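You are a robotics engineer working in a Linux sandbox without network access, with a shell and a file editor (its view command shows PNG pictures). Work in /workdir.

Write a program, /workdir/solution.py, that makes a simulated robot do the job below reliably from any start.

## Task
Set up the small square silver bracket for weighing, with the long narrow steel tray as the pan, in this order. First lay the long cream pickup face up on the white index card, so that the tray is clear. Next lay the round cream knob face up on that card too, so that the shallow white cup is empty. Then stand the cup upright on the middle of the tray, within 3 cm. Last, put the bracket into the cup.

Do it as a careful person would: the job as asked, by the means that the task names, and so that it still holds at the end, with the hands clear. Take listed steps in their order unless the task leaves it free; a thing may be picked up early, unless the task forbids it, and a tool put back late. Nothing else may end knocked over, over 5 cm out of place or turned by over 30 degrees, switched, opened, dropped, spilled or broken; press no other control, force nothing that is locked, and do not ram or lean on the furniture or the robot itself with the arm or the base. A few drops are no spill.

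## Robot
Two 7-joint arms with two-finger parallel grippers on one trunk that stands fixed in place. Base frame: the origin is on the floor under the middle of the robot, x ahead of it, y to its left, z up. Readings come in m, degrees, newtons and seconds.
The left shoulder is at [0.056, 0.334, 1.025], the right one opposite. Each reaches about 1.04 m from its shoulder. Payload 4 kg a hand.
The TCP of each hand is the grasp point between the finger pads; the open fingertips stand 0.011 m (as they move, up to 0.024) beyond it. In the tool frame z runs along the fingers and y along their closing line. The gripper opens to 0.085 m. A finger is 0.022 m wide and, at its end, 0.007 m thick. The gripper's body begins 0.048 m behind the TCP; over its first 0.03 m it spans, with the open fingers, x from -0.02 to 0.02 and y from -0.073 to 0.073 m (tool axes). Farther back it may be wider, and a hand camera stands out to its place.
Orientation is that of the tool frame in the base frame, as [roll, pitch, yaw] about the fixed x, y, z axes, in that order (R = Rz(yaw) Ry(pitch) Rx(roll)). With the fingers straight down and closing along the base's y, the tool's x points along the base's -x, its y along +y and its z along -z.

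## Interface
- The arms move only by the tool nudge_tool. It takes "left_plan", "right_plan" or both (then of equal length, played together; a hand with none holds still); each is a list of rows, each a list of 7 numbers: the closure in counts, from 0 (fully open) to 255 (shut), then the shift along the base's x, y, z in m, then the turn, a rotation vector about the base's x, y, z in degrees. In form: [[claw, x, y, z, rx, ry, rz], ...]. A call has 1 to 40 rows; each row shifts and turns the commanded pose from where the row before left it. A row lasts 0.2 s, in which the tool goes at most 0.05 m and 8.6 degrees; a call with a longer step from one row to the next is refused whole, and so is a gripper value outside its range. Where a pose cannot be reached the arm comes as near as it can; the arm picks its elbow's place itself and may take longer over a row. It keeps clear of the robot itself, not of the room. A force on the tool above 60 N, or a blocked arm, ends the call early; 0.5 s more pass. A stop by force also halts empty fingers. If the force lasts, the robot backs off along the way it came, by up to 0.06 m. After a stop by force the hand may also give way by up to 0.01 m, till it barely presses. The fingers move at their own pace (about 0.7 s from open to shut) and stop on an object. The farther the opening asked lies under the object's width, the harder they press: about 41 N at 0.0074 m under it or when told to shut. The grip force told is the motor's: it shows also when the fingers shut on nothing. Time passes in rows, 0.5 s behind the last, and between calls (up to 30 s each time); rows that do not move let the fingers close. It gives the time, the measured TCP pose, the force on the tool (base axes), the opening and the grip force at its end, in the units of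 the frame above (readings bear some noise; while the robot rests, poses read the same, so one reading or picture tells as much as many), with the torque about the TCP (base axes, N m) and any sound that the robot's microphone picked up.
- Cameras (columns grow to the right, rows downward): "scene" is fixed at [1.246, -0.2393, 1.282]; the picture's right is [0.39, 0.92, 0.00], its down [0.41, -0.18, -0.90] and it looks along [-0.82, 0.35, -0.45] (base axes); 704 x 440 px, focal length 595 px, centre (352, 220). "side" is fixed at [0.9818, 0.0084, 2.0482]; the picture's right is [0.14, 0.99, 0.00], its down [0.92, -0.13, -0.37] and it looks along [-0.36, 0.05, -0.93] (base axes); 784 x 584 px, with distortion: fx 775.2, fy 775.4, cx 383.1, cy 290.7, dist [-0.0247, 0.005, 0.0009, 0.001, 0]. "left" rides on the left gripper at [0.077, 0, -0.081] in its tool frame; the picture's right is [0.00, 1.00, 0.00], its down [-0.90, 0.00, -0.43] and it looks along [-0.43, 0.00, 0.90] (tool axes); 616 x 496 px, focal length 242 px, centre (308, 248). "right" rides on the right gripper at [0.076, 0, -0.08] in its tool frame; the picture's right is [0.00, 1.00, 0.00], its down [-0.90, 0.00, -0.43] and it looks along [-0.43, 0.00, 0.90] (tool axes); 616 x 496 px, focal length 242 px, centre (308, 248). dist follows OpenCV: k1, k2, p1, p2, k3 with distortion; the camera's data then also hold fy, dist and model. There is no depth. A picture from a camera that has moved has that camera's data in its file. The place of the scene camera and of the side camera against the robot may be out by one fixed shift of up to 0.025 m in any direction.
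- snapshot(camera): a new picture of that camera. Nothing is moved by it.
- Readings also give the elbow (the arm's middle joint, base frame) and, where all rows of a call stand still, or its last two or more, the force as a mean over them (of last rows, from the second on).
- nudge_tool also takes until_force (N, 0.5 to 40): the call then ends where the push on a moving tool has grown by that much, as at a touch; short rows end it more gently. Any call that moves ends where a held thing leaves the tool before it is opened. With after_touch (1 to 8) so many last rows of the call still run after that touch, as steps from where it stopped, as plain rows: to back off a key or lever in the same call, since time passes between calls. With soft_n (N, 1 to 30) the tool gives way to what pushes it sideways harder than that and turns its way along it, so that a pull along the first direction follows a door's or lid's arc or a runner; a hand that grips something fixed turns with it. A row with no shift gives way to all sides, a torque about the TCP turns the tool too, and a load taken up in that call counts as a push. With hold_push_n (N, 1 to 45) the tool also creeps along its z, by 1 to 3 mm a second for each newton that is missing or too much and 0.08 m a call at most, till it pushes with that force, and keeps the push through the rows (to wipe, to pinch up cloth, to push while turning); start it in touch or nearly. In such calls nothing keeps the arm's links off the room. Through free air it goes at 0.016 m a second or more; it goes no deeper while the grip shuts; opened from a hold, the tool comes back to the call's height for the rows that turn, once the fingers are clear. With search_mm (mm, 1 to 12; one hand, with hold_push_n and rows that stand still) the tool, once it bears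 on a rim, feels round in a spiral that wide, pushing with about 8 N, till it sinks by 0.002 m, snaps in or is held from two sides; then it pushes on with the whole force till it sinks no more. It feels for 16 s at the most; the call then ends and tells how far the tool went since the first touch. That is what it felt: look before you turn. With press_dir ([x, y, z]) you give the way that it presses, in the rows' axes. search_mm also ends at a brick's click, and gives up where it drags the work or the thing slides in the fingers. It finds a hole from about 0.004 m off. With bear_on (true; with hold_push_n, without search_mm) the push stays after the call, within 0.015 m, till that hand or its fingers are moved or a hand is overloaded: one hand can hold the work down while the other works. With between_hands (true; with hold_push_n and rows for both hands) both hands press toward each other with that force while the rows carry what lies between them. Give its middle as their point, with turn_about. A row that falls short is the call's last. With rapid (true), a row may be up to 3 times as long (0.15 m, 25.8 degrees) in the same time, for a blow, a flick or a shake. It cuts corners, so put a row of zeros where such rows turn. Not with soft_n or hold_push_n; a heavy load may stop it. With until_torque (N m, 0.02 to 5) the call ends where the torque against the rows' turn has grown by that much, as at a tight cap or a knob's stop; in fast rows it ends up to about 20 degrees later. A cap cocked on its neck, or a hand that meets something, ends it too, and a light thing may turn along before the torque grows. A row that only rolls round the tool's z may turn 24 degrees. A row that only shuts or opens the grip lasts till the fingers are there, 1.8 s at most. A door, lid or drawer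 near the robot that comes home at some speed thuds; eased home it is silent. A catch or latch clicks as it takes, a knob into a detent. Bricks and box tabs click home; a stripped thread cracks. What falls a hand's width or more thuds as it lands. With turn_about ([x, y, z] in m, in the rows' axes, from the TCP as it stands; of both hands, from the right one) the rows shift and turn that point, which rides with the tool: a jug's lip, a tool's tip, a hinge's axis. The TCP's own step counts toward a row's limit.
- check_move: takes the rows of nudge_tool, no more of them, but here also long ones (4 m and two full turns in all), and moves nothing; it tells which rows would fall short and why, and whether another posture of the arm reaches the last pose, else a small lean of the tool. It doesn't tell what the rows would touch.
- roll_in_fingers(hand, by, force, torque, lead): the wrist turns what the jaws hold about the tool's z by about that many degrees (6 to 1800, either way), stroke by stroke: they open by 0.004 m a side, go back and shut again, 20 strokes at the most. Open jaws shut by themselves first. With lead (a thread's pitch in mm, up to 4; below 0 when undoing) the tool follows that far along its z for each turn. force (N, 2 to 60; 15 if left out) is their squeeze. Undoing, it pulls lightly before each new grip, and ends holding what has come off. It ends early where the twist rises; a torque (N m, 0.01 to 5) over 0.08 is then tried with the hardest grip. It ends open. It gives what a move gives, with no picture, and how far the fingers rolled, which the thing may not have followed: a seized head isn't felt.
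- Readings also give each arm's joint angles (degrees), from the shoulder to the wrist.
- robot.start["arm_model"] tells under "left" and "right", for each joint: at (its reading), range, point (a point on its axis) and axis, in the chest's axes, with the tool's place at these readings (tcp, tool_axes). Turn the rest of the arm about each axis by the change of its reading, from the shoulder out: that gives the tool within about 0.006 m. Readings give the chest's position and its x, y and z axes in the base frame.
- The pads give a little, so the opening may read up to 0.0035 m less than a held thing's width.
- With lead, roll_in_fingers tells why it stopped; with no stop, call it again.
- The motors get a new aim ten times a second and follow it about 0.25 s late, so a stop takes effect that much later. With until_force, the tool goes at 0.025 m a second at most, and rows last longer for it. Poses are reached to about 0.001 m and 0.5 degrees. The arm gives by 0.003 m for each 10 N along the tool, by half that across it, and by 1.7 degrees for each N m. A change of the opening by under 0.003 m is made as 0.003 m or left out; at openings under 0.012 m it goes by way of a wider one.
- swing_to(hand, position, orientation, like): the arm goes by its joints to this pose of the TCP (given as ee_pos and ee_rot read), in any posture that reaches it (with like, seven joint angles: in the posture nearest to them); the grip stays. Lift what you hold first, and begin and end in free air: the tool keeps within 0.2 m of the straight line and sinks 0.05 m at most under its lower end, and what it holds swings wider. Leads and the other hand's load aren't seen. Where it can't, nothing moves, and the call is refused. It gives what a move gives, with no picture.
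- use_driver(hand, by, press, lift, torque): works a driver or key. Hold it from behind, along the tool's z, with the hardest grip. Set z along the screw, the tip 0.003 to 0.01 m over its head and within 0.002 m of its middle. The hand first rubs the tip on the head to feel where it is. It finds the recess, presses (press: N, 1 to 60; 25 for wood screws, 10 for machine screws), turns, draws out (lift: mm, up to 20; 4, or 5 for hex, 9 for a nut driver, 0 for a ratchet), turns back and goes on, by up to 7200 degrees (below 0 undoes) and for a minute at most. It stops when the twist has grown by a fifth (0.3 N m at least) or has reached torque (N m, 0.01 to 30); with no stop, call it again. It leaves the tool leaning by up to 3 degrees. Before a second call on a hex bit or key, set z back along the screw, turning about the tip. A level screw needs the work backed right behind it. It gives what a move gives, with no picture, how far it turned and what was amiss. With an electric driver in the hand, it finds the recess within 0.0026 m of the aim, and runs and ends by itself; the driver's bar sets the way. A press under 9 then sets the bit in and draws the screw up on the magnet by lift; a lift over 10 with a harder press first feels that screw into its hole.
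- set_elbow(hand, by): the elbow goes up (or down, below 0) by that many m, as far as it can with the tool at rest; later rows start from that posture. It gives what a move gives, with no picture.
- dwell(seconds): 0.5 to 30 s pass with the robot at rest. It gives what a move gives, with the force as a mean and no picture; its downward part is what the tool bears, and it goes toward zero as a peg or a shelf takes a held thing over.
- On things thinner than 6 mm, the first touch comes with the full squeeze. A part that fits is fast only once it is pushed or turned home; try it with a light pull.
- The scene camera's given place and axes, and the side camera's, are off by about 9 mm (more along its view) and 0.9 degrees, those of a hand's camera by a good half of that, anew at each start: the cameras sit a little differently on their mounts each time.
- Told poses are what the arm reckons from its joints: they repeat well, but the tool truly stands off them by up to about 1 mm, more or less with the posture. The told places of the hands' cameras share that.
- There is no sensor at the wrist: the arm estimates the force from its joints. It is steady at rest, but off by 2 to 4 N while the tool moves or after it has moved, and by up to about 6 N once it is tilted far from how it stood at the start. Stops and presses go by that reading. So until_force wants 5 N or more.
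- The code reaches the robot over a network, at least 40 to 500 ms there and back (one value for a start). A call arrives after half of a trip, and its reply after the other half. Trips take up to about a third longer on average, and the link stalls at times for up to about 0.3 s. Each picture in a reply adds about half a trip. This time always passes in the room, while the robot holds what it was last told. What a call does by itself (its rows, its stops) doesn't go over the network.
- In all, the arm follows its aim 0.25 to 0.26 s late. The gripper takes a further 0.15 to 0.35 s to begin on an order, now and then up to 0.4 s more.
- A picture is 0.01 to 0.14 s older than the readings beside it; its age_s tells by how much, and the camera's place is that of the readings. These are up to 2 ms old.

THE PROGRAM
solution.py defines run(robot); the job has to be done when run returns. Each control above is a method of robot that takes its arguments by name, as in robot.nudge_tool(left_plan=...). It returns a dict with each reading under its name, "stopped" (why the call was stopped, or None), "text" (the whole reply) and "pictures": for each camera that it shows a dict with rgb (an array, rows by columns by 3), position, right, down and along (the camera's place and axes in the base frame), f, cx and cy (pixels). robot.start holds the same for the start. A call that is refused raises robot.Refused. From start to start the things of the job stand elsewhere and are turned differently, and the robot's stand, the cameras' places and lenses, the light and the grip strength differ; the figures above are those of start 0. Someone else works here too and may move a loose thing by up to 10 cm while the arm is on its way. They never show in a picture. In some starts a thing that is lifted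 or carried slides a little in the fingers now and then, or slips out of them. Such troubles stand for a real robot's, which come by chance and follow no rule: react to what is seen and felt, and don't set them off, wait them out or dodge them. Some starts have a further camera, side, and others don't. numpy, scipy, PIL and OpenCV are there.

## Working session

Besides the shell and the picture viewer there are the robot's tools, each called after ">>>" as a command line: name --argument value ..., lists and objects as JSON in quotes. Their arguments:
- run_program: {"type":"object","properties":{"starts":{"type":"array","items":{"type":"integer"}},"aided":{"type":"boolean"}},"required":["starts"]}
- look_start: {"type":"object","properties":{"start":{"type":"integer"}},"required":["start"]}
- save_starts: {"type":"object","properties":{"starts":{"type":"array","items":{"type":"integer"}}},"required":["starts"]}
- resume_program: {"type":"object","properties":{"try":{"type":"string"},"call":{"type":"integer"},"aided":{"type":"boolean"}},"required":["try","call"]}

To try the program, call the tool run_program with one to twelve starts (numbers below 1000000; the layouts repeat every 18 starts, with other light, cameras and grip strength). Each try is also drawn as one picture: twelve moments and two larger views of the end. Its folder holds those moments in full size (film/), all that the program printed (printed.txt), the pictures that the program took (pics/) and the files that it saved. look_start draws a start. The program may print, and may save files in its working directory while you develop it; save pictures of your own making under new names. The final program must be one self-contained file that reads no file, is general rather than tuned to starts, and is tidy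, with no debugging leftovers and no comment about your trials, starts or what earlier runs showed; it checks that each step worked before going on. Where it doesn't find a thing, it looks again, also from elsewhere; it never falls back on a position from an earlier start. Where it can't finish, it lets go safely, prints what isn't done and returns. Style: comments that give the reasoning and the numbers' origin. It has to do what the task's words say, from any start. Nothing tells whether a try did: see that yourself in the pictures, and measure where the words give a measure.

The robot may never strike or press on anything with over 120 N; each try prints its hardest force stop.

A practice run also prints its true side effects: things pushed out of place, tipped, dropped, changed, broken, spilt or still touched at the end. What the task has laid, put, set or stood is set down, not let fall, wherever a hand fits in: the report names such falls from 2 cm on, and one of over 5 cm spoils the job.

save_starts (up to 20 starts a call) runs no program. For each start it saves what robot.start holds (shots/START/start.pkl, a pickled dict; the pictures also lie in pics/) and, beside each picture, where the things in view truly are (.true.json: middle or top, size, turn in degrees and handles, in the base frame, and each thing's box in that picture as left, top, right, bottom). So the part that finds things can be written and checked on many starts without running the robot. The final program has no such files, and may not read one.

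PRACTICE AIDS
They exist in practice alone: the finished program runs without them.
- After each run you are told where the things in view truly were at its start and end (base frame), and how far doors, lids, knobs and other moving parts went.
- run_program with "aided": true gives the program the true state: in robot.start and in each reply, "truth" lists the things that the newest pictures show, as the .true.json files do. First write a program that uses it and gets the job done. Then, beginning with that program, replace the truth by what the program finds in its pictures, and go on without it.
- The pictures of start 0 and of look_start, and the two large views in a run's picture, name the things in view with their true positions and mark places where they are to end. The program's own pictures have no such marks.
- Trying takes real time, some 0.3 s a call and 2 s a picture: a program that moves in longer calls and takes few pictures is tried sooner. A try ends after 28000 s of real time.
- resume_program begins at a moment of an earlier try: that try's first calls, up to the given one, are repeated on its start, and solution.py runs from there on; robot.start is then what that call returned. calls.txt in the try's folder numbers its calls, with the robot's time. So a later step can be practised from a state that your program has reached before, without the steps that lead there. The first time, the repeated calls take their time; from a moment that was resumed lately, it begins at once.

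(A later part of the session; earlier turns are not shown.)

```bash
cd /workdir; cat src/f_arms.py src/g_job.py
```

```text
# ------------------------------------------------------------------ the arms

TOUCH = 6.0     # N; the force estimate wanders by up to 4 N while the tool moves


class Arms:
    """Moves the hands by poses and takes their pictures."""

    def __init__(self, robot):
        self.robot, self.readings = robot, robot.start
        self.claw = dict.fromkeys(HANDS, 0)
        self.mount = dict.fromkeys(HANDS, np.zeros(6))

    def axes(self, hand):
        return Rotation.from_euler("xyz", self.readings[f"{hand}_ee_rot"], degrees=True).as_matrix()

    def pose(self, hand):
        axes = self.axes(hand)
        return Pose(np.array(self.readings[f"{hand}_ee_pos"]),
                    math.degrees(math.atan2(axes[0, 1], -axes[1, 1])),
                    math.degrees(math.atan2(axes[2, 0], -axes[2, 2])))

    def opening(self, hand):
        return self.readings[f"{hand}_opening"]

    def view(self, hand):
        picture = self.robot.snapshot(camera=hand)["pictures"][hand]
        view = View(hand, picture, self.pose(hand).tcp, self.axes(hand), self.opening(hand))
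        view.correct(self.mount[hand])
        return view

    def swing(self, hand, pose):
        """Go to a pose by the joints, into the posture with the elbow up and the
        wrist's joints mid-range, from which every heading that is used is in reach."""
        self.readings = self.robot.swing_to(
            hand=hand, position=pose.tcp.tolist(), like=[0, 20, 0, 90, 0, 50, 0],
            orientation=Rotation.from_matrix(pose.axes).as_euler("xyz", degrees=True).tolist())

    def _rows(self, hand, path):
        tcp, axes, rows = self.pose(hand).tcp, self.axes(hand), []
        for pose in path:
            turn = Rotation.from_matrix(pose.axes @ axes.T).as_rotvec(degrees=True)
            rows.append([self.claw[hand], *(pose.tcp - tcp).tolist(), *turn.tolist()])
            tcp, axes = pose.tcp, pose.axes
        return rows

    def follow(self, paths, **guard):
        """Take hands along their paths, a pose a row. Returns why they stopped
        early, or None."""
        rows = {f"{hand}_plan": self._rows(hand, path) for hand, path in paths.items()}
        for first in range(0, max(map(len, rows.values())), 40):    # 40 rows a call
            self.readings = self.robot.nudge_tool(
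                **{name: plan[first:first + 40] for name, plan in rows.items()}, **guard)
            if self.readings["stopped"]:
                return self.readings["stopped"]
        return None

    def lines(self, goals, step):
        """Straight paths of equal length to the hands' goals."""
        rows = max(self.pose(hand).rows_to(goal, step) for hand, goal in goals.items())
        return {hand: self.pose(hand).line_to(goal, rows) for hand, goal in goals.items()}

    def go_along(self, paths):
        """A move through free air, which has to arrive."""
        stopped = self.follow(paths)
        if stopped:
            raise Trouble(stopped)
        for hand, path in paths.items():
            if np.linalg.norm(self.pose(hand).tcp - path[-1].tcp) > 0.008:
                raise Trouble(f"the {hand} hand fell short of its pose")

    def go(self, goals, step=0.035):
        self.go_along(self.lines(goals, step))

    def shift(self, hand, goal, step=0.012):
        """A short move, as far as it gets."""
        self.follow(self.lines({hand: goal}, step))

    def feel(self, hand, goal):
        """Creep to a pose; True if a touch ends it sooner. At 1.5 mm a row the
        stop's delay adds about 6 N, and the hand then eases off till it just rests."""
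        return bool(self.follow(self.lines({hand: goal}, 0.0015), until_force=TOUCH))

    def fingers(self, hand, opening):
        self.claw[hand] = claw_counts(opening)
        self.readings = self.robot.nudge_tool(
            **{f"{hand}_plan": [[self.claw[hand], 0, 0, 0, 0, 0, 0]] * 3})


# ------------------------------------------------------------------ the job

STEPS = {"pickup": "lay the pickup face up on the card",
         "knob": "lay the knob face up on the card",
         "cup": "stand the cup on the middle of the tray",
         "bracket": "put the bracket into the cup"}
GOES_TO = {"pickup": "card", "knob": "card", "cup": "tray", "bracket": "cup"}
MOST_MOVES = 24         # four are needed if all goes well
MOST_SEARCHES = 3       # in a row, for a thing that is not found

# Nearer than this to the cup's middle, the bracket leaves the fingers no room.
BESIDE_CUP = CUP_RADIUS + 0.035

# Poses of the left hand (x, y, z, heading, lean); the right one mirrors them.
# They stay about as high as the hands start. Wide turns and leans let the
# calibration tell a camera's shift from its tilt and from the bench's height.
ROUND_OF_VIEWS = ((0.62, 0.22, 1.08, 0, 25), (0.66, 0.16, 1.02, -70, 25),
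                  (0.66, 0.22, 1.00, -10, 5), (0.66, 0.20, 1.02, 70, 15),
                  (0.60, 0.18, 1.02, -10, 45), (0.50, 0.24, 1.06, 0, 25))
MORE_VIEWS = ((0.60, 0.34, 1.00, 20, 30), (0.68, 0.30, 0.98, -40, 20), (0.66, 0.15, 0.98, 20, 30))
PARKED = (0.48, 0.42, 1.08, 0, 10)


def mirrored_poses(x, y, z, heading, lean, middle=0.0):
    return {hand: Pose(np.array([x, middle + side * y, z]), side * heading, lean)
            for hand, side in SIDE.items()}


class Job:
    def __init__(self, robot):
        self.arms = Arms(robot)
        self.mishaps = (Trouble, robot.Refused)
        self.reach = {hand: Reach(robot.start, hand) for hand in HANDS}
        self.scene = Scene()
        self.planner = Planner(self.scene, self.reach)
        self.held = None        # (hand, grip) while the fingers may have something

    # ---- looking

    def views_from(self, poses):
        views = []
        for pose in poses:
            self.arms.go(mirrored_poses(*pose))
            views += [self.arms.view(hand) for hand in HANDS]
        return views

    def prepare(self):
        """Bring the arms into their working posture, calibrate, and find the things."""
        arms, scene, views = self.arms, self.scene, []
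        for hand in HANDS * 2:      # twice, as one arm may be in the other's way at first
            with contextlib.suppress(*self.mishaps):
                arms.swing(hand, mirrored_poses(*ROUND_OF_VIEWS[0])[hand])
        for poses in (ROUND_OF_VIEWS, MORE_VIEWS):
            views += self.views_from(poses)
            arms.mount, scene.bench, agreeing = calibrate(views)
            if agreeing >= 100:     # a sound calibration has several hundred
                break
        else:
            raise Trouble("the bench could not be made out in the pictures")
        scene.survey(views)
        # Pictures give the bench's height to 2 mm, which shifts all places by as
        # much. A touch gives it to 0.5 mm, and as the fingers will meet it.
        touches = [z for z in map(self.touch_bench, HANDS) if z and abs(z - scene.bench) < 0.005]
        if touches:
            arms.mount, scene.bench, _ = calibrate(views, float(np.mean(touches)))
            scene.survey(views)

    def touch_bench(self, hand):
        """The height at which the fingertips meet a bare spot, or None."""
        grip = pinch("bracket", lean=15, width=0.02, toe=0.0, contact=0.002)
        cost, spot, heading = self.planner.stance(hand, grip, self.handy_spots(grip.kind, [hand]))
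        if cost == math.inf:
            return None
        pose = grip.pose(spot.xy, spot.base, heading)
        with contextlib.suppress(*self.mishaps):
            self.travel(hand, pose.back(HOVER))
            self.arms.claw[hand] = claw_counts(grip.width)
            self.arms.go({hand: pose.up(0.01)}, 0.01)
            if self.arms.feel(hand, pose.up(-0.01)):
                return self.arms.pose(hand).tcp[2] - grip.tcp[2]
        return None

    def overview(self):
        """Find all things anew from above. For what is missing, look closely where
        it was last and into the vessels, and then from all around."""
        scene = self.scene
        self.raise_hands()
        x, y = np.clip(np.mean([thing.xy for thing in scene.things.values()] or [BENCH_MIDDLE], 0),
                       (0.56, -0.1), (0.76, 0.1))
        scene.survey(self.views_from([(x - 0.09, 0.19, 1.06, 0, 25, y),
                                      (x - 0.14, 0.16, 1.00, -10, 40, y)]))
        for kind in KINDS:
            places = [scene.things.get(kind)] + [vessel for vessel, _ in scene.rests(kind)]
            for hand, pose in (look for place in places if place for look in self.close_views(place.xy)):
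                if kind in scene.missing:
                    self.travel(hand, pose)
                    scene.search([kind], [self.arms.view(hand)])
        if scene.missing:
            self.raise_hands()
            scene.search(scene.missing, self.views_from(ROUND_OF_VIEWS + MORE_VIEWS))

    def close_views(self, xy):
        """Poses that show a place from 20 cm off. Glare differs with the lean."""
        hand = min(HANDS, key=lambda hand: np.linalg.norm(xy - self.reach[hand].shoulder[:2]))
        poses = [Pose(at_height(xy, self.scene.bench + 0.04), float(self.reach[hand].bearing(xy)),
                      lean).back(HOVER) for lean in (20, 5, 40)]
        return [(hand, pose) for pose in poses
                if self.reach[hand].spare(pose.tcp, pose.axes[:, 2]) > 0]

    def confirm(self, kind, hand):
        """Find a thing anew with a hand that is near it, or raise Trouble. Returns
        how far it is from where it was thought to be."""
        known, thing = self.scene.things[kind], self.scene.find(kind, [self.arms.view(hand)])
        if thing is None:
            raise Trouble(f"the {kind} is not seen where it was")
        self.scene.things[kind] = thing
        return np.linalg.norm(thing.xy - known.xy)

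    # ---- what is asked

    def done(self, kind):
        things = self.scene.things
        if {kind, GOES_TO[kind]} & self.scene.missing:
            return False
        thing, place = things[kind], things[GOES_TO[kind]]
        if kind == "cup":
            # Half of the 3 cm along the tray; across it the cup has to span both rims.
            return bool(np.all(np.abs(place.local(thing.xy)) < (0.015, 0.008)))
        if kind == "bracket":
            return place.outside(thing.xy) < -CUP_WALL - 0.005
        return thing.form == kind and place.outside(thing.rim()).max() < 0

    def next_step(self):
        return next((kind for kind in STEPS if not self.done(kind)), None)

    def spots(self, kind):
        """The places where a thing may end, for the planner to choose from."""
        place = self.scene.things[GOES_TO[kind]]
        base = self.scene.base_at(kind, place.xy)
        if kind == "bracket":
            return [Spot(place.xy, base)]
        if kind == "cup":
            # With the hand square to the tray, its camera sees both of the tray's ends.
            return [Spot(place.xy, base, place.yaw + 90 + turn, (turn / 30) ** 2)
                    for turn in range(-60, 61, 15)]
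        if kind == "pickup":
            # Along the card in one half of it, which leaves the other half to the
            # knob. The far half is better, as the hands lean in from the near one.
            spots = [Spot(place.world((u, v)), place.base, place.yaw + turn,
                          0.3 * (place.world((u, v))[0] < place.xy[0]) + abs(turn) / 20)
                     for u in (-0.008, 0.008) for v in (-0.014, 0.014) for turn in (-10, 0, 10)]
            # Where the reach calls for it, aslant toward one end.
            spots += [Spot(place.world((u, 0)), place.base, place.yaw + turn, 0.5 + abs(turn) / 25)
                      for u in (-0.018, 0.018) for turn in (-40, -25, 25, 40)]
        else:
            spots = [Spot(place.world((u, v)), place.base, None, 10 * math.hypot(u, v))
                     for u in np.linspace(-0.036, 0.036, 7) for v in np.linspace(-0.018, 0.018, 5)]

        def room(spot):
            edge = spot.xy + flat(spun(OUTLINES[kind], spot.yaw or 0.0)[:, :1])
            return min((other.outside(edge).min() for other in self.scene.others(kind)), default=1)

        return [spot for spot in spots if room(spot) > 0.005]

    def spots_aside(self, kind, away_from):
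        """The nearest bare places that keep well clear of another thing, even if
        that has been moved."""
        clear = MOVED + np.max(SHAPES[kind][0])
        spots = [replace(spot, cost=5 * np.linalg.norm(spot.xy - self.scene.things[kind].xy))
                 for spot in self.scene.bare_spots(kind)
                 if np.linalg.norm(spot.xy - away_from.xy) > clear]
        return sorted(spots, key=lambda spot: spot.cost)[:40]

    def handy_spots(self, kind, hands):
        """The bare places nearest to a shoulder, where any heading and lean is in reach."""
        spots = [replace(spot, cost=5 * min(np.linalg.norm(spot.xy - self.reach[hand].shoulder[:2])
                                            for hand in hands))
                 for spot in self.scene.bare_spots(kind)]
        return sorted(spots, key=lambda spot: spot.cost)[:40]

    # ---- moving

    def raise_hands(self):
        """Draw low hands back along their fingers till the tips clear all things."""
        for hand in HANDS:
            pose = self.arms.pose(hand)
            missing = self.scene.bench + 0.1 - pose.tcp[2]
            if missing > 0.005:
                self.arms.shift(hand, pose.back(missing / math.cos(math.radians(pose.lean))), 0.02)
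            self.arms.claw[hand] = 0

    def travel(self, hand, pose):
        """Take one empty hand to a pose above the things and park the other."""
        self.raise_hands()
        other, = set(HANDS) - {hand}
        parked = mirrored_poses(*PARKED)[other]
        if np.linalg.norm(self.arms.pose(other).tcp - parked.tcp) > 0.02:
            self.arms.go({other: parked})
        self.arms.go({hand: pose})

    def pick(self, plan):
        """Take hold of the plan's thing, looking at it twice on the way down."""
        arms, scene, hand, grip, kind = self.arms, self.scene, plan.hand, plan.grip, plan.grip.kind

        def aim():
            thing, heading = scene.things[kind], plan.pick_heading
            if grip.form not in ROUND:
                heading += wrap(thing.yaw - grip.yaw - heading, 180)
            return grip.pose(thing.xy, thing.base, heading)

        def look():
            if self.confirm(kind, hand) > 0.006:
                self.planner.failed.remove(plan)    # no fault of the plan's
                raise Trouble(f"the {kind} has been moved")

        self.planner.failed.append(plan)            # till the grip holds
        self.travel(hand, aim().back(HOVER))
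        look()
        # Stop 12 mm over the thing and its neighbours, for a last look.
        thing = scene.things[kind]
        over = max(scene.ground(thing.xy, kind, 0.04), thing.top) + 0.012 - thing.base - grip.toe
        arms.claw[hand] = claw_counts(grip.opening)
        arms.go({hand: aim().back(over / math.cos(math.radians(grip.lean)))}, 0.012)
        arms.fingers(hand, grip.opening)
        look()

        goal = aim()
        # The bracket is too thin for a computed height, so feel for what it lies on.
        if arms.feel(hand, goal.back(-0.012) if kind == "bracket" else goal):
            # The tips swing forward as they close, and would drag what they press on.
            lifted = arms.pose(hand).up(tip_reach(grip.width) - tip_reach(grip.opening) + 0.0008)
            if lifted.tcp[2] - goal.tcp[2] > max(grip.depth, 0.002):
                raise Trouble(f"the fingers met something on their way down to the {kind}")
            arms.shift(hand, lifted)
        elif kind == "bracket":
            raise Trouble("the fingers felt no bench around the bracket")
        self.held = hand, grip
        arms.fingers(hand, grip.width - 0.008)      # 8 mm under gives the full squeeze
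        self.check_grip()
        self.planner.failed.remove(plan)

    def check_grip(self):
        hand, grip = self.held
        # The pads give, so the opening may read up to 3.5 mm less than the width.
        if not -0.004 < self.arms.opening(hand) - grip.width < 0.005:
            raise Trouble(f"the {grip.kind} is not squarely between the fingers")

    def carry(self, spot, heading):
        """Take the held thing to above a spot."""
        hand, grip = self.held
        start = self.arms.pose(hand)
        path = self.planner.route(hand, grip, start, grip.pose(spot.xy, spot.base, heading))
        self.arms.go_along({hand: start.line_to(path[0], start.rows_to(path[0], 0.008)) + path})
        self.check_grip()
        self.scene.things[grip.kind] = Thing(grip.form, spot.xy, heading + grip.yaw,
                                             path[-1].tcp[2] - grip.tcp[2])

    def carry_to(self, spots):
        """Carry the held thing to the best of the spots; None if none is in reach."""
        cost, spot, heading = self.planner.stance(*self.held, spots)
        if cost == math.inf:
            return None
        self.carry(spot, heading)
        return spot

    def set_down(self, spot):
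        """Lower the held thing till it rests, let go, and see that it lies there."""
        (hand, grip), things = self.held, self.scene.things
        pose = self.arms.pose(hand)
        # Aim up to 2 mm too low, so that it surely rests; the arm gives that much at
        # 6 N. The fingertips stay 1 mm clear, or they would drag as they open.
        lower = min(0.002, grip.toe - 0.001)
        self.arms.feel(hand, pose.up(spot.base + grip.tcp[2] - lower - pose.tcp[2]))
        self.let_go()
        things[grip.kind] = replace(things[grip.kind], base=spot.base)
        self.confirm(grip.kind, hand)

    def let_go(self):
        hand, grip = self.held
        self.arms.fingers(hand, max(grip.opening, self.arms.opening(hand) + GAP))
        self.held = None
        self.arms.shift(hand, self.arms.pose(hand).back(HOVER))
        self.arms.fingers(hand, WIDEST)

    def put_down_here(self):
        """After trouble: lower whatever the fingers may hold till it rests, and let go."""
        if self.held:
            hand, grip = self.held
            pose, things = self.arms.pose(hand), self.scene.things
            things[grip.kind] = replace(
                things[grip.kind], xy=(pose.tcp - turned(grip.tcp, pose.heading)[0])[:2])
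            if self.arms.opening(hand) > grip.width - 0.004:
                self.arms.feel(hand, pose.up(self.scene.bench + grip.tcp[2] - pose.tcp[2]))
            self.let_go()

    def deliver(self, spot):
        """Set the held thing down on its place, following that if it has been moved."""
        (hand, grip), scene = self.held, self.scene
        kind, place = grip.kind, GOES_TO[grip.kind]
        for _ in range(3):
            old = scene.things[place]
            new = scene.find(place, [self.arms.view(hand).behind([scene.things[kind]])])
            if new is None:
                break
            scene.things[place] = new
            if not all(map(self.done, itertools.takewhile(kind.__ne__, STEPS))):
                break       # an earlier step has come undone with it
            if np.abs(new.outside(old.rim())).max() < 0.004:
                self.set_down(spot)
                return
            spot = self.carry_to(self.spots(kind))
            if spot is None:
                break
        spot = self.carry_to(self.spots_aside(kind, old))
        if spot:
            self.set_down(spot)
        raise Trouble(f"the {place} has been moved")

    def need(self, *kinds):
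        for kind in kinds:
            if kind in self.scene.missing:
                raise Trouble(f"the {kind} has not been found")

    def take(self, plan, kind):
        if plan is None:
            raise Trouble(f"no hand can take the {kind} where it has to go")
        self.pick(plan)
        self.held = plan.hand, plan.grip.landed
        self.carry(plan.spot, plan.place_heading)

    def set_aside(self, kind, spots):
        self.need(kind)
        plan = self.planner.direct(self.scene.things[kind], spots)
        self.take(plan, kind)
        self.set_down(plan.spot)

    def attempt(self, kind):
        """One pick and place toward a step's goal."""
        things = self.scene.things
        self.need(GOES_TO[kind])
        place, bracket = things[GOES_TO[kind]], things.get("bracket")
        # A bracket that has fallen beside the cup or under it can't be got at. So the
        # cup makes way for it, and it is cleared off before the cup comes back.
        apart = np.linalg.norm(bracket.xy - place.xy) if bracket else math.inf
        if kind == "bracket" and apart < BESIDE_CUP:
            self.set_aside("cup", self.spots_aside("cup", bracket))
        elif kind == "cup" and apart < BESIDE_CUP + 0.01 and not self.done("bracket"):
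            self.set_aside("bracket", self.spots_aside("bracket", place))
        elif kind in things and things[kind].form in FALLEN:
            self.set_aside(kind, self.handy_spots(kind, HANDS))
        else:
            self.need(kind)
            plan, final = self.planner.best(things[kind], self.spots(kind))
            self.take(plan, kind)
            (self.deliver if final else self.set_down)(plan.spot)

    def work(self):
        """Always do the first step that does not hold, till a fresh look shows all done."""
        look_first, searches = bool(self.scene.missing), 0
        for _ in range(MOST_MOVES):
            try:
                if look_first or self.next_step() is None:
                    self.overview()
                    searches = searches + 1 if self.scene.missing else 0
                    if self.next_step() is None or searches > MOST_SEARCHES:
                        return
                look_first = False
                self.attempt(self.next_step())
            except self.mishaps as mishap:
                print(f"Looking again: {mishap}")
                self.put_down_here()
                look_first = True

    def finish(self):
        """Let go of anything still held, take the hands clear, and tell how it stands."""
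        with contextlib.suppress(*self.mishaps):
            self.put_down_here()
            self.raise_hands()
            self.arms.go(mirrored_poses(*PARKED))
        left = [words for kind, words in STEPS.items() if not self.done(kind)]
        print("Not done: " + "; ".join(left) if left else "All four steps are done.")


def run(robot):
    job = Job(robot)
    try:
        job.prepare()
        job.work()
    except job.mishaps as mishap:
        print(f"Giving up: {mishap}")
    job.finish()
```

```bash
cd /workdir; cat dev/wrap.py dev/x_slip.py dev/t_fallen.py dev/summ.py dev/build.py; cat dev/off.py
```

```text
# ======== dev logging (not in the final program)
import pickle as _pk, traceback as _tb, builtins as _bi
np.set_printoptions(precision=4,suppress=True,linewidth=200)
_N={'card':'white index card','tray':'steel iron tray','cup':'white parts cup','knob':'control knob','pickup':'cream spare pickup','bracket':'jack bracket'}
_S=dict(shots=[],truth={},last=None,job=None,calls=0,tag='cal',finds=[],miss=0)
_F=open('log.txt','w')
def _log(*a): _bi.print(f"[{_S['last']['time_s']:5.1f} c{_S['calls']}]",*a,file=_F,flush=True)
def print(*a):
    _log('PRINT',*a)
class _R:
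    def __init__(s,r): s._r=r; s.start=r.start; s.Refused=r.Refused; _S['last']=r.start; s._note(r.start)
    def _note(s,rep):
        if 'left_ee_pos' in rep: _S['last']=rep
        for t in rep.get('truth') or []:
            if 'centre' in t and (t['name'] in _N.values() or 'battery' in t['name']):
                o=_S['truth'].get(t['name']); j=_S['job']
                if o and np.linalg.norm(np.subtract(o['centre'],t['centre']))>0.003 and not (j and j.held and _N[j.held[1].kind]==t['name']):
                    _log('   TRUE MOVE',t['name'],o['centre'],o['yaw'],'->',t['centre'],t['yaw'],'tilt',t['tilt'])
                _S['truth'][t['name']]=t
    def __getattr__(s,n):
        def f(**k):
            rep=getattr(s._r,n)(**k); _S['calls']+=1; s._note(rep)
            if n=='snapshot':
                c=k['camera']; j=_S['job']
                _S['shots'].append(dict(cam=c,tag=_S['tag'],pic=rep['pictures'][c],rep={a:b for a,b in _S['last'].items() if a not in('pictures','truth','arm_model')},truth=dict(_S['truth'])))
                if j and j.held and _N[j.held[1].kind] in _S['truth']:
                    h,g=j.held; T=_S['truth'][_N[g.kind]]; p=j.arms.pose(h)
                    d=turned(np.array([*T['centre'][:2],T['foot_top_z'][0]])-p.tcp,-p.heading)[0]+g.tcp
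                    _log('   INHAND',g.kind,np.round(d*1000,1),'tilt',T['tilt'],'yaw',round(wrap(T['yaw']-p.heading-g.yaw,180)) if g.kind not in ROUND else '')
            elif rep.get('stopped') and 'as much as was asked' not in rep['stopped']: _log('   STOP:',rep['stopped'][:90],[(_S['last'][h+'_ee_pos'],_S['last'][h+'_wrist_force']) for h in HANDS if h+'_plan' in k])
            if n!='snapshot':
                for l in rep['text'].split('\n'):
                    if not l.startswith(('left','right','time_s','chest','stopped','truth')): _log('   TEXT',l[:200])
            return rep
        return f
def _ts(t):
    if t is None: return 'None'
    s=f'{t.form} {t.xy} {t.yaw:.0f} b{t.base:.4f} sc{t.score/max(t.seen,.35):.2f} seen{t.seen:.2f}'
    T=_S['truth'].get(_N[t.kind])
    if T: s+=f" | err {np.round((t.xy-T['centre'][:2])*1000,1)} dz{(t.base-T['foot_top_z'][0])*1000:.1f} yaw{0 if t.kind in ROUND else wrap(t.yaw-T['yaw'],180):.0f} tilt{T['tilt']}"
    return s
def _hook(cls,name,after=None,before=None):
    if not hasattr(cls,name): return
    f=getattr(cls,name)
    def g(self,*a,**k):
        if before: before(self,*a)
        r=f(self,*a,**k)
        if after: after(self,r,*a)
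        return r
    setattr(cls,name,g)
def _tag(t): _S['tag']=t
def _fb(s,kind,views,*a):
    _S['finds'].append(dict(kind=kind,last=len(_S['shots'])-1,n=len(views),bench=s.bench,things={k:(t.xy,t.yaw,t.base) for k,t in s.things.items()},held=_S['job'].held and _S['job'].held[1].kind))
_hook(Job,'__init__',lambda s,r,*a:_S.update(job=s))
_hook(Scene,'find',lambda s,r,k,v,*a:_log(f"   find#{len(_S['shots'])-1}/{len(v)}",k if r is None else '',_ts(r)),before=_fb)
_hook(Planner,'best',lambda s,r,*a:_log('PLAN',r[1],r[0] and (r[0].hand,r[0].grip.kind,'lean',r[0].grip.lean,'toe',round(r[0].grip.toe,4),'yaw',r[0].grip.yaw,'gap',r[0].grip.gap,'h',round(r[0].pick_heading),round(r[0].place_heading),r[0].spot.xy,round(float(r[0].cost),2))))
_hook(Job,'pick',before=lambda s,p:(_tag('pick '+p.grip.kind),p.grip.form in FALLEN and _log('PRINT right',p.hand,p.grip.form,'lean',p.grip.lean,'flip',p.grip.flip,'h',round(p.pick_heading),round(p.place_heading),p.spot.xy,round(float(p.cost),1))))
_hook(Job,'set_aside',before=lambda s,k,*a:_log('PRINT(aside)',k))
_hook(Planner,'route',lambda s,r,*a:_log('   route',len(r),'x',round(r[0].tcp[0],3),round(max(p.tcp[0] for p in r),3),round(r[-1].tcp[0],3),'h',*[round((p.tcp[2]-a[1].tcp[2]-.8)*1000) for p in r[::3]]))
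_cal=calibrate
def calibrate(*a):
    r=_cal(*a); _log('CAL',round(r[1],4),r[2]); return r
MOST_SEARCHES=1
_hook(Job,'carry',before=lambda s,*a:_tag('carry '+s.held[1].kind))
_hook(Job,'set_down',before=lambda s,*a:_tag('laid '+s.held[1].kind))
_hook(Job,'overview',before=lambda s,*a:_tag('overview'))
_hook(Job,'touch_bench',lambda s,r,h:_log('TOUCH',h,r and round(r,4),'visual',round(s.scene.bench,4),s.arms.pose(h).tcp))
_hook(Job,'check_grip',before=lambda s:_log('   grip',s.arms.opening(s.held[0]),s.arms.readings[s.held[0]+'_finger_force'],s.arms.pose(s.held[0]).tcp))
_hook(Arms,'feel',lambda s,r,*a:_log('   feel',r,'above goal',round((s.pose(a[0]).tcp[2]-a[1].tcp[2])*1000,1),s.readings[a[0]+'_wrist_force']))
_hook(Job,'prepare',lambda s,r:_pk.dump((s.arms.mount,s.scene.bench),open('cal.pkl','wb')))
_run=run
def run(robot):
    try: _run(_R(robot))
    except Exception: _log(_tb.format_exc()); raise
    finally:
        _pk.dump(_S['shots'],open('shots.pkl','wb')); _pk.dump(_S['finds'],open('finds.pkl','wb'))

# dev only: let go of carried things at random, to exercise the recoveries
_rng=np.random.default_rng(int(abs(np.random.default_rng().integers(1e6)))); _drops={}
_DROPS=dict(pickup=2,knob=3,cup=1,bracket=2)
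_go=Arms.go_along
def _go_along(self,paths):
    j=_S['job']
    if j and j.held and _S['tag'].startswith('carry') and _drops.get(j.held[1].kind,0)<_DROPS[j.held[1].kind]:
        h,g=j.held; path=paths[h]; _drops[g.kind]=_drops.get(g.kind,0)+1
        z=np.array([p.tcp[2] for p in path]); w=np.maximum(z-z.min()+0.003,0)**1.5; w[:3]=0
        k=int(_rng.choice(len(path),p=w/w.sum())); a=max(0,min(k,len(path))-30)
        if a: _go(self,{h:path[:a]})
        rows=self._rows(h,path[a:k+1]); self.claw[h]=claw_counts(g.opening)
        for r in rows[-3:]: r[0]=self.claw[h]
        self.readings=j.arms.robot.nudge_tool(**{h+'_plan':rows})
        p=self.pose(h); T=j.scene.things; T[g.kind]=replace(T[g.kind],xy=(p.tcp-turned(g.tcp,p.heading)[0])[:2])
        j.let_go(); self.view(h); t=_S['truth'][_N[g.kind]]
        _log('PRINT DROP',g.kind,f'row {k}/{len(path)} h{(p.tcp[2]-g.tcp[2]-0.8)*1000:.0f}','->',t['centre'],'tilt',t['tilt'])
        raise Trouble('dev drop')
    return _go(self,paths)
Arms.go_along=_go_along
exec(open('/workdir/dev/off.py').read())
if os.environ.get('P'): exec(open(os.environ['P']).read())
def truth_things(v,z):
    out={}
    for k,n in NAMES.items():
        T=v.truth.get(n)
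        if T: out[k]=Thing(k,np.array(T['centre'][:2]),T['yaw'],z+(T['foot_top_z'][0]-0.8 if T['tilt']<30 else 0))
    return out
rows=[]
for r in sys.argv[1:]:
    V,z=loadc('/workdir/runs/'+r); seen=set()
    for i,v in enumerate(V):
        T=v.truth.get('control knob')
        if not T or T['tilt']<30: continue
        p=np.array(T['centre']); uv=v.pixels(p); d=v.eye-p; D=np.linalg.norm(d); a=math.degrees(math.acos(d[2]/D))
        key=(round(D,2),round(a/2),*np.round(p,2))
        if D>0.27 or a>45 or key in seen or not(20<uv[0]<596 and 20<uv[1]<476) or not v.open_sight[int(uv[1]),int(uv[0])]: continue
        seen.add(key)
        sc=Scene(); sc.bench=z; sc.things=truth_things(v,z)
        w=[v.behind([sc.things[k] for k in('pickup','bracket') if k in sc.things])]
        s=f"{r[-4:]} #{i} d{D:.2f} a{a:.0f} t{T['tilt']}"
        for form in ('knob',)+FALLEN:
            F=sc.fits(form,w,p[:2],MOVED)+sc.fits(form,w,p[:2],0.004)
            near=max([f for f in F if np.linalg.norm(f.xy-p[:2])<0.007],key=lambda f:f.score,default=None)
            far=max([f for f in F if np.linalg.norm(f.xy-p[:2])>=0.007],key=lambda f:f.score,default=None)
            s+=f" | {form[:3]} {near.score if near else 0:.2f}"+(f" y{wrap(near.yaw):4.0f} e{np.linalg.norm(near.xy-p[:2])*1000:.1f}" if near and form=='tipped knob' else '')+f" far {far.score if far else 0:.2f}"
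        print(s)
import sys,re,glob
for pat in sys.argv[1:]:
  for d in sorted(glob.glob(f'/workdir/runs/{pat}*'),key=lambda s:(s.split('start')[0],int(s.split('start')[1]))):
    L=open(d+'/log.txt').read().split('\n'); print('==',d.split('/')[-1],end=' ')
    print(L[-2][:7],'cal',*[l.split()[-1] for l in L if 'CAL' in l][:1],' '.join(f"T{(float(m[1])-.8)*1000:.1f}/v{(float(m[2])-.8)*1000:.1f}" for m in (re.search(r'TOUCH \w+ ([\d.]+) visual ([\d.]+)',l) for l in L) if m), '|', ' '.join(f"{m[1][:2]}{m[2]}t{m[3]}" .replace(' ','') if 0 else f"{m[1][:2]}:{','.join(str(round(float(x))) for x in m[2].split())}t{m[3]}" for m in (re.search(r'INHAND (\w+) \[(.*)\] tilt (\d+)',l) for l in L) if m))
    for l in L:
        if re.search('PRINT|STOP|TRUE MOVE|TEXT|Error|Traceback|None',l): print('   ',re.sub(r'; the commanded.*?\[\(',' [',l)[:170])
import glob,sys
s=''.join(open(f).read() for f in sorted(glob.glob('/workdir/src/*.py')))
for a in sys.argv[1:]: s+=open(f'/workdir/dev/{ {"dev":"wrap"}.get(a,a)}.py').read()
compile(s,'solution.py','exec'); open('/workdir/solution.py','w').write(s)
import pickle,glob,time,sys,os
ns={}
src=''.join(open(f).read() for f in sorted(glob.glob('/workdir/src/*.py')))
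exec(compile(src,'lib','exec'),globals())
np.set_printoptions(precision=2,suppress=True,linewidth=200)
def mkview(s):
    h=s['cam']; r=s['rep']
    v=View(h,s['pic'],np.array(r[h+'_ee_pos']),Rotation.from_euler('xyz',r[h+'_ee_rot'],degrees=True).as_matrix(),r[h+'_opening'])
    v.tag=s['tag']; v.truth=s.get('truth'); return v
def load(run):
    return [mkview(s) for s in pickle.load(open(run+'/shots.pkl','rb')) if s['cam'] in HANDS]
NAMES={'card':'white index card','tray':'steel iron tray','cup':'white parts cup','knob':'control knob','pickup':'cream spare pickup','bracket':'jack bracket'}
def loadc(run):
    V=load(run); m,z=pickle.load(open(run+'/cal.pkl','rb'))
    for v in V: v.correct(m[v.hand])
    return V,z
def tile(ims,n):
    ims=list(ims)
    while len(ims)%n: ims.append(ims[0]*0)
    return np.vstack([np.hstack(ims[i:i+n]) for i in range(0,len(ims),n)])
```

```bash
cd /workdir; cat src_v3/*.py > solution.py; python3 -c "compile(open('solution.py').read(),'s','exec')"; wc solution.py
```

```text
 1379  7909 65819 solution.py
```

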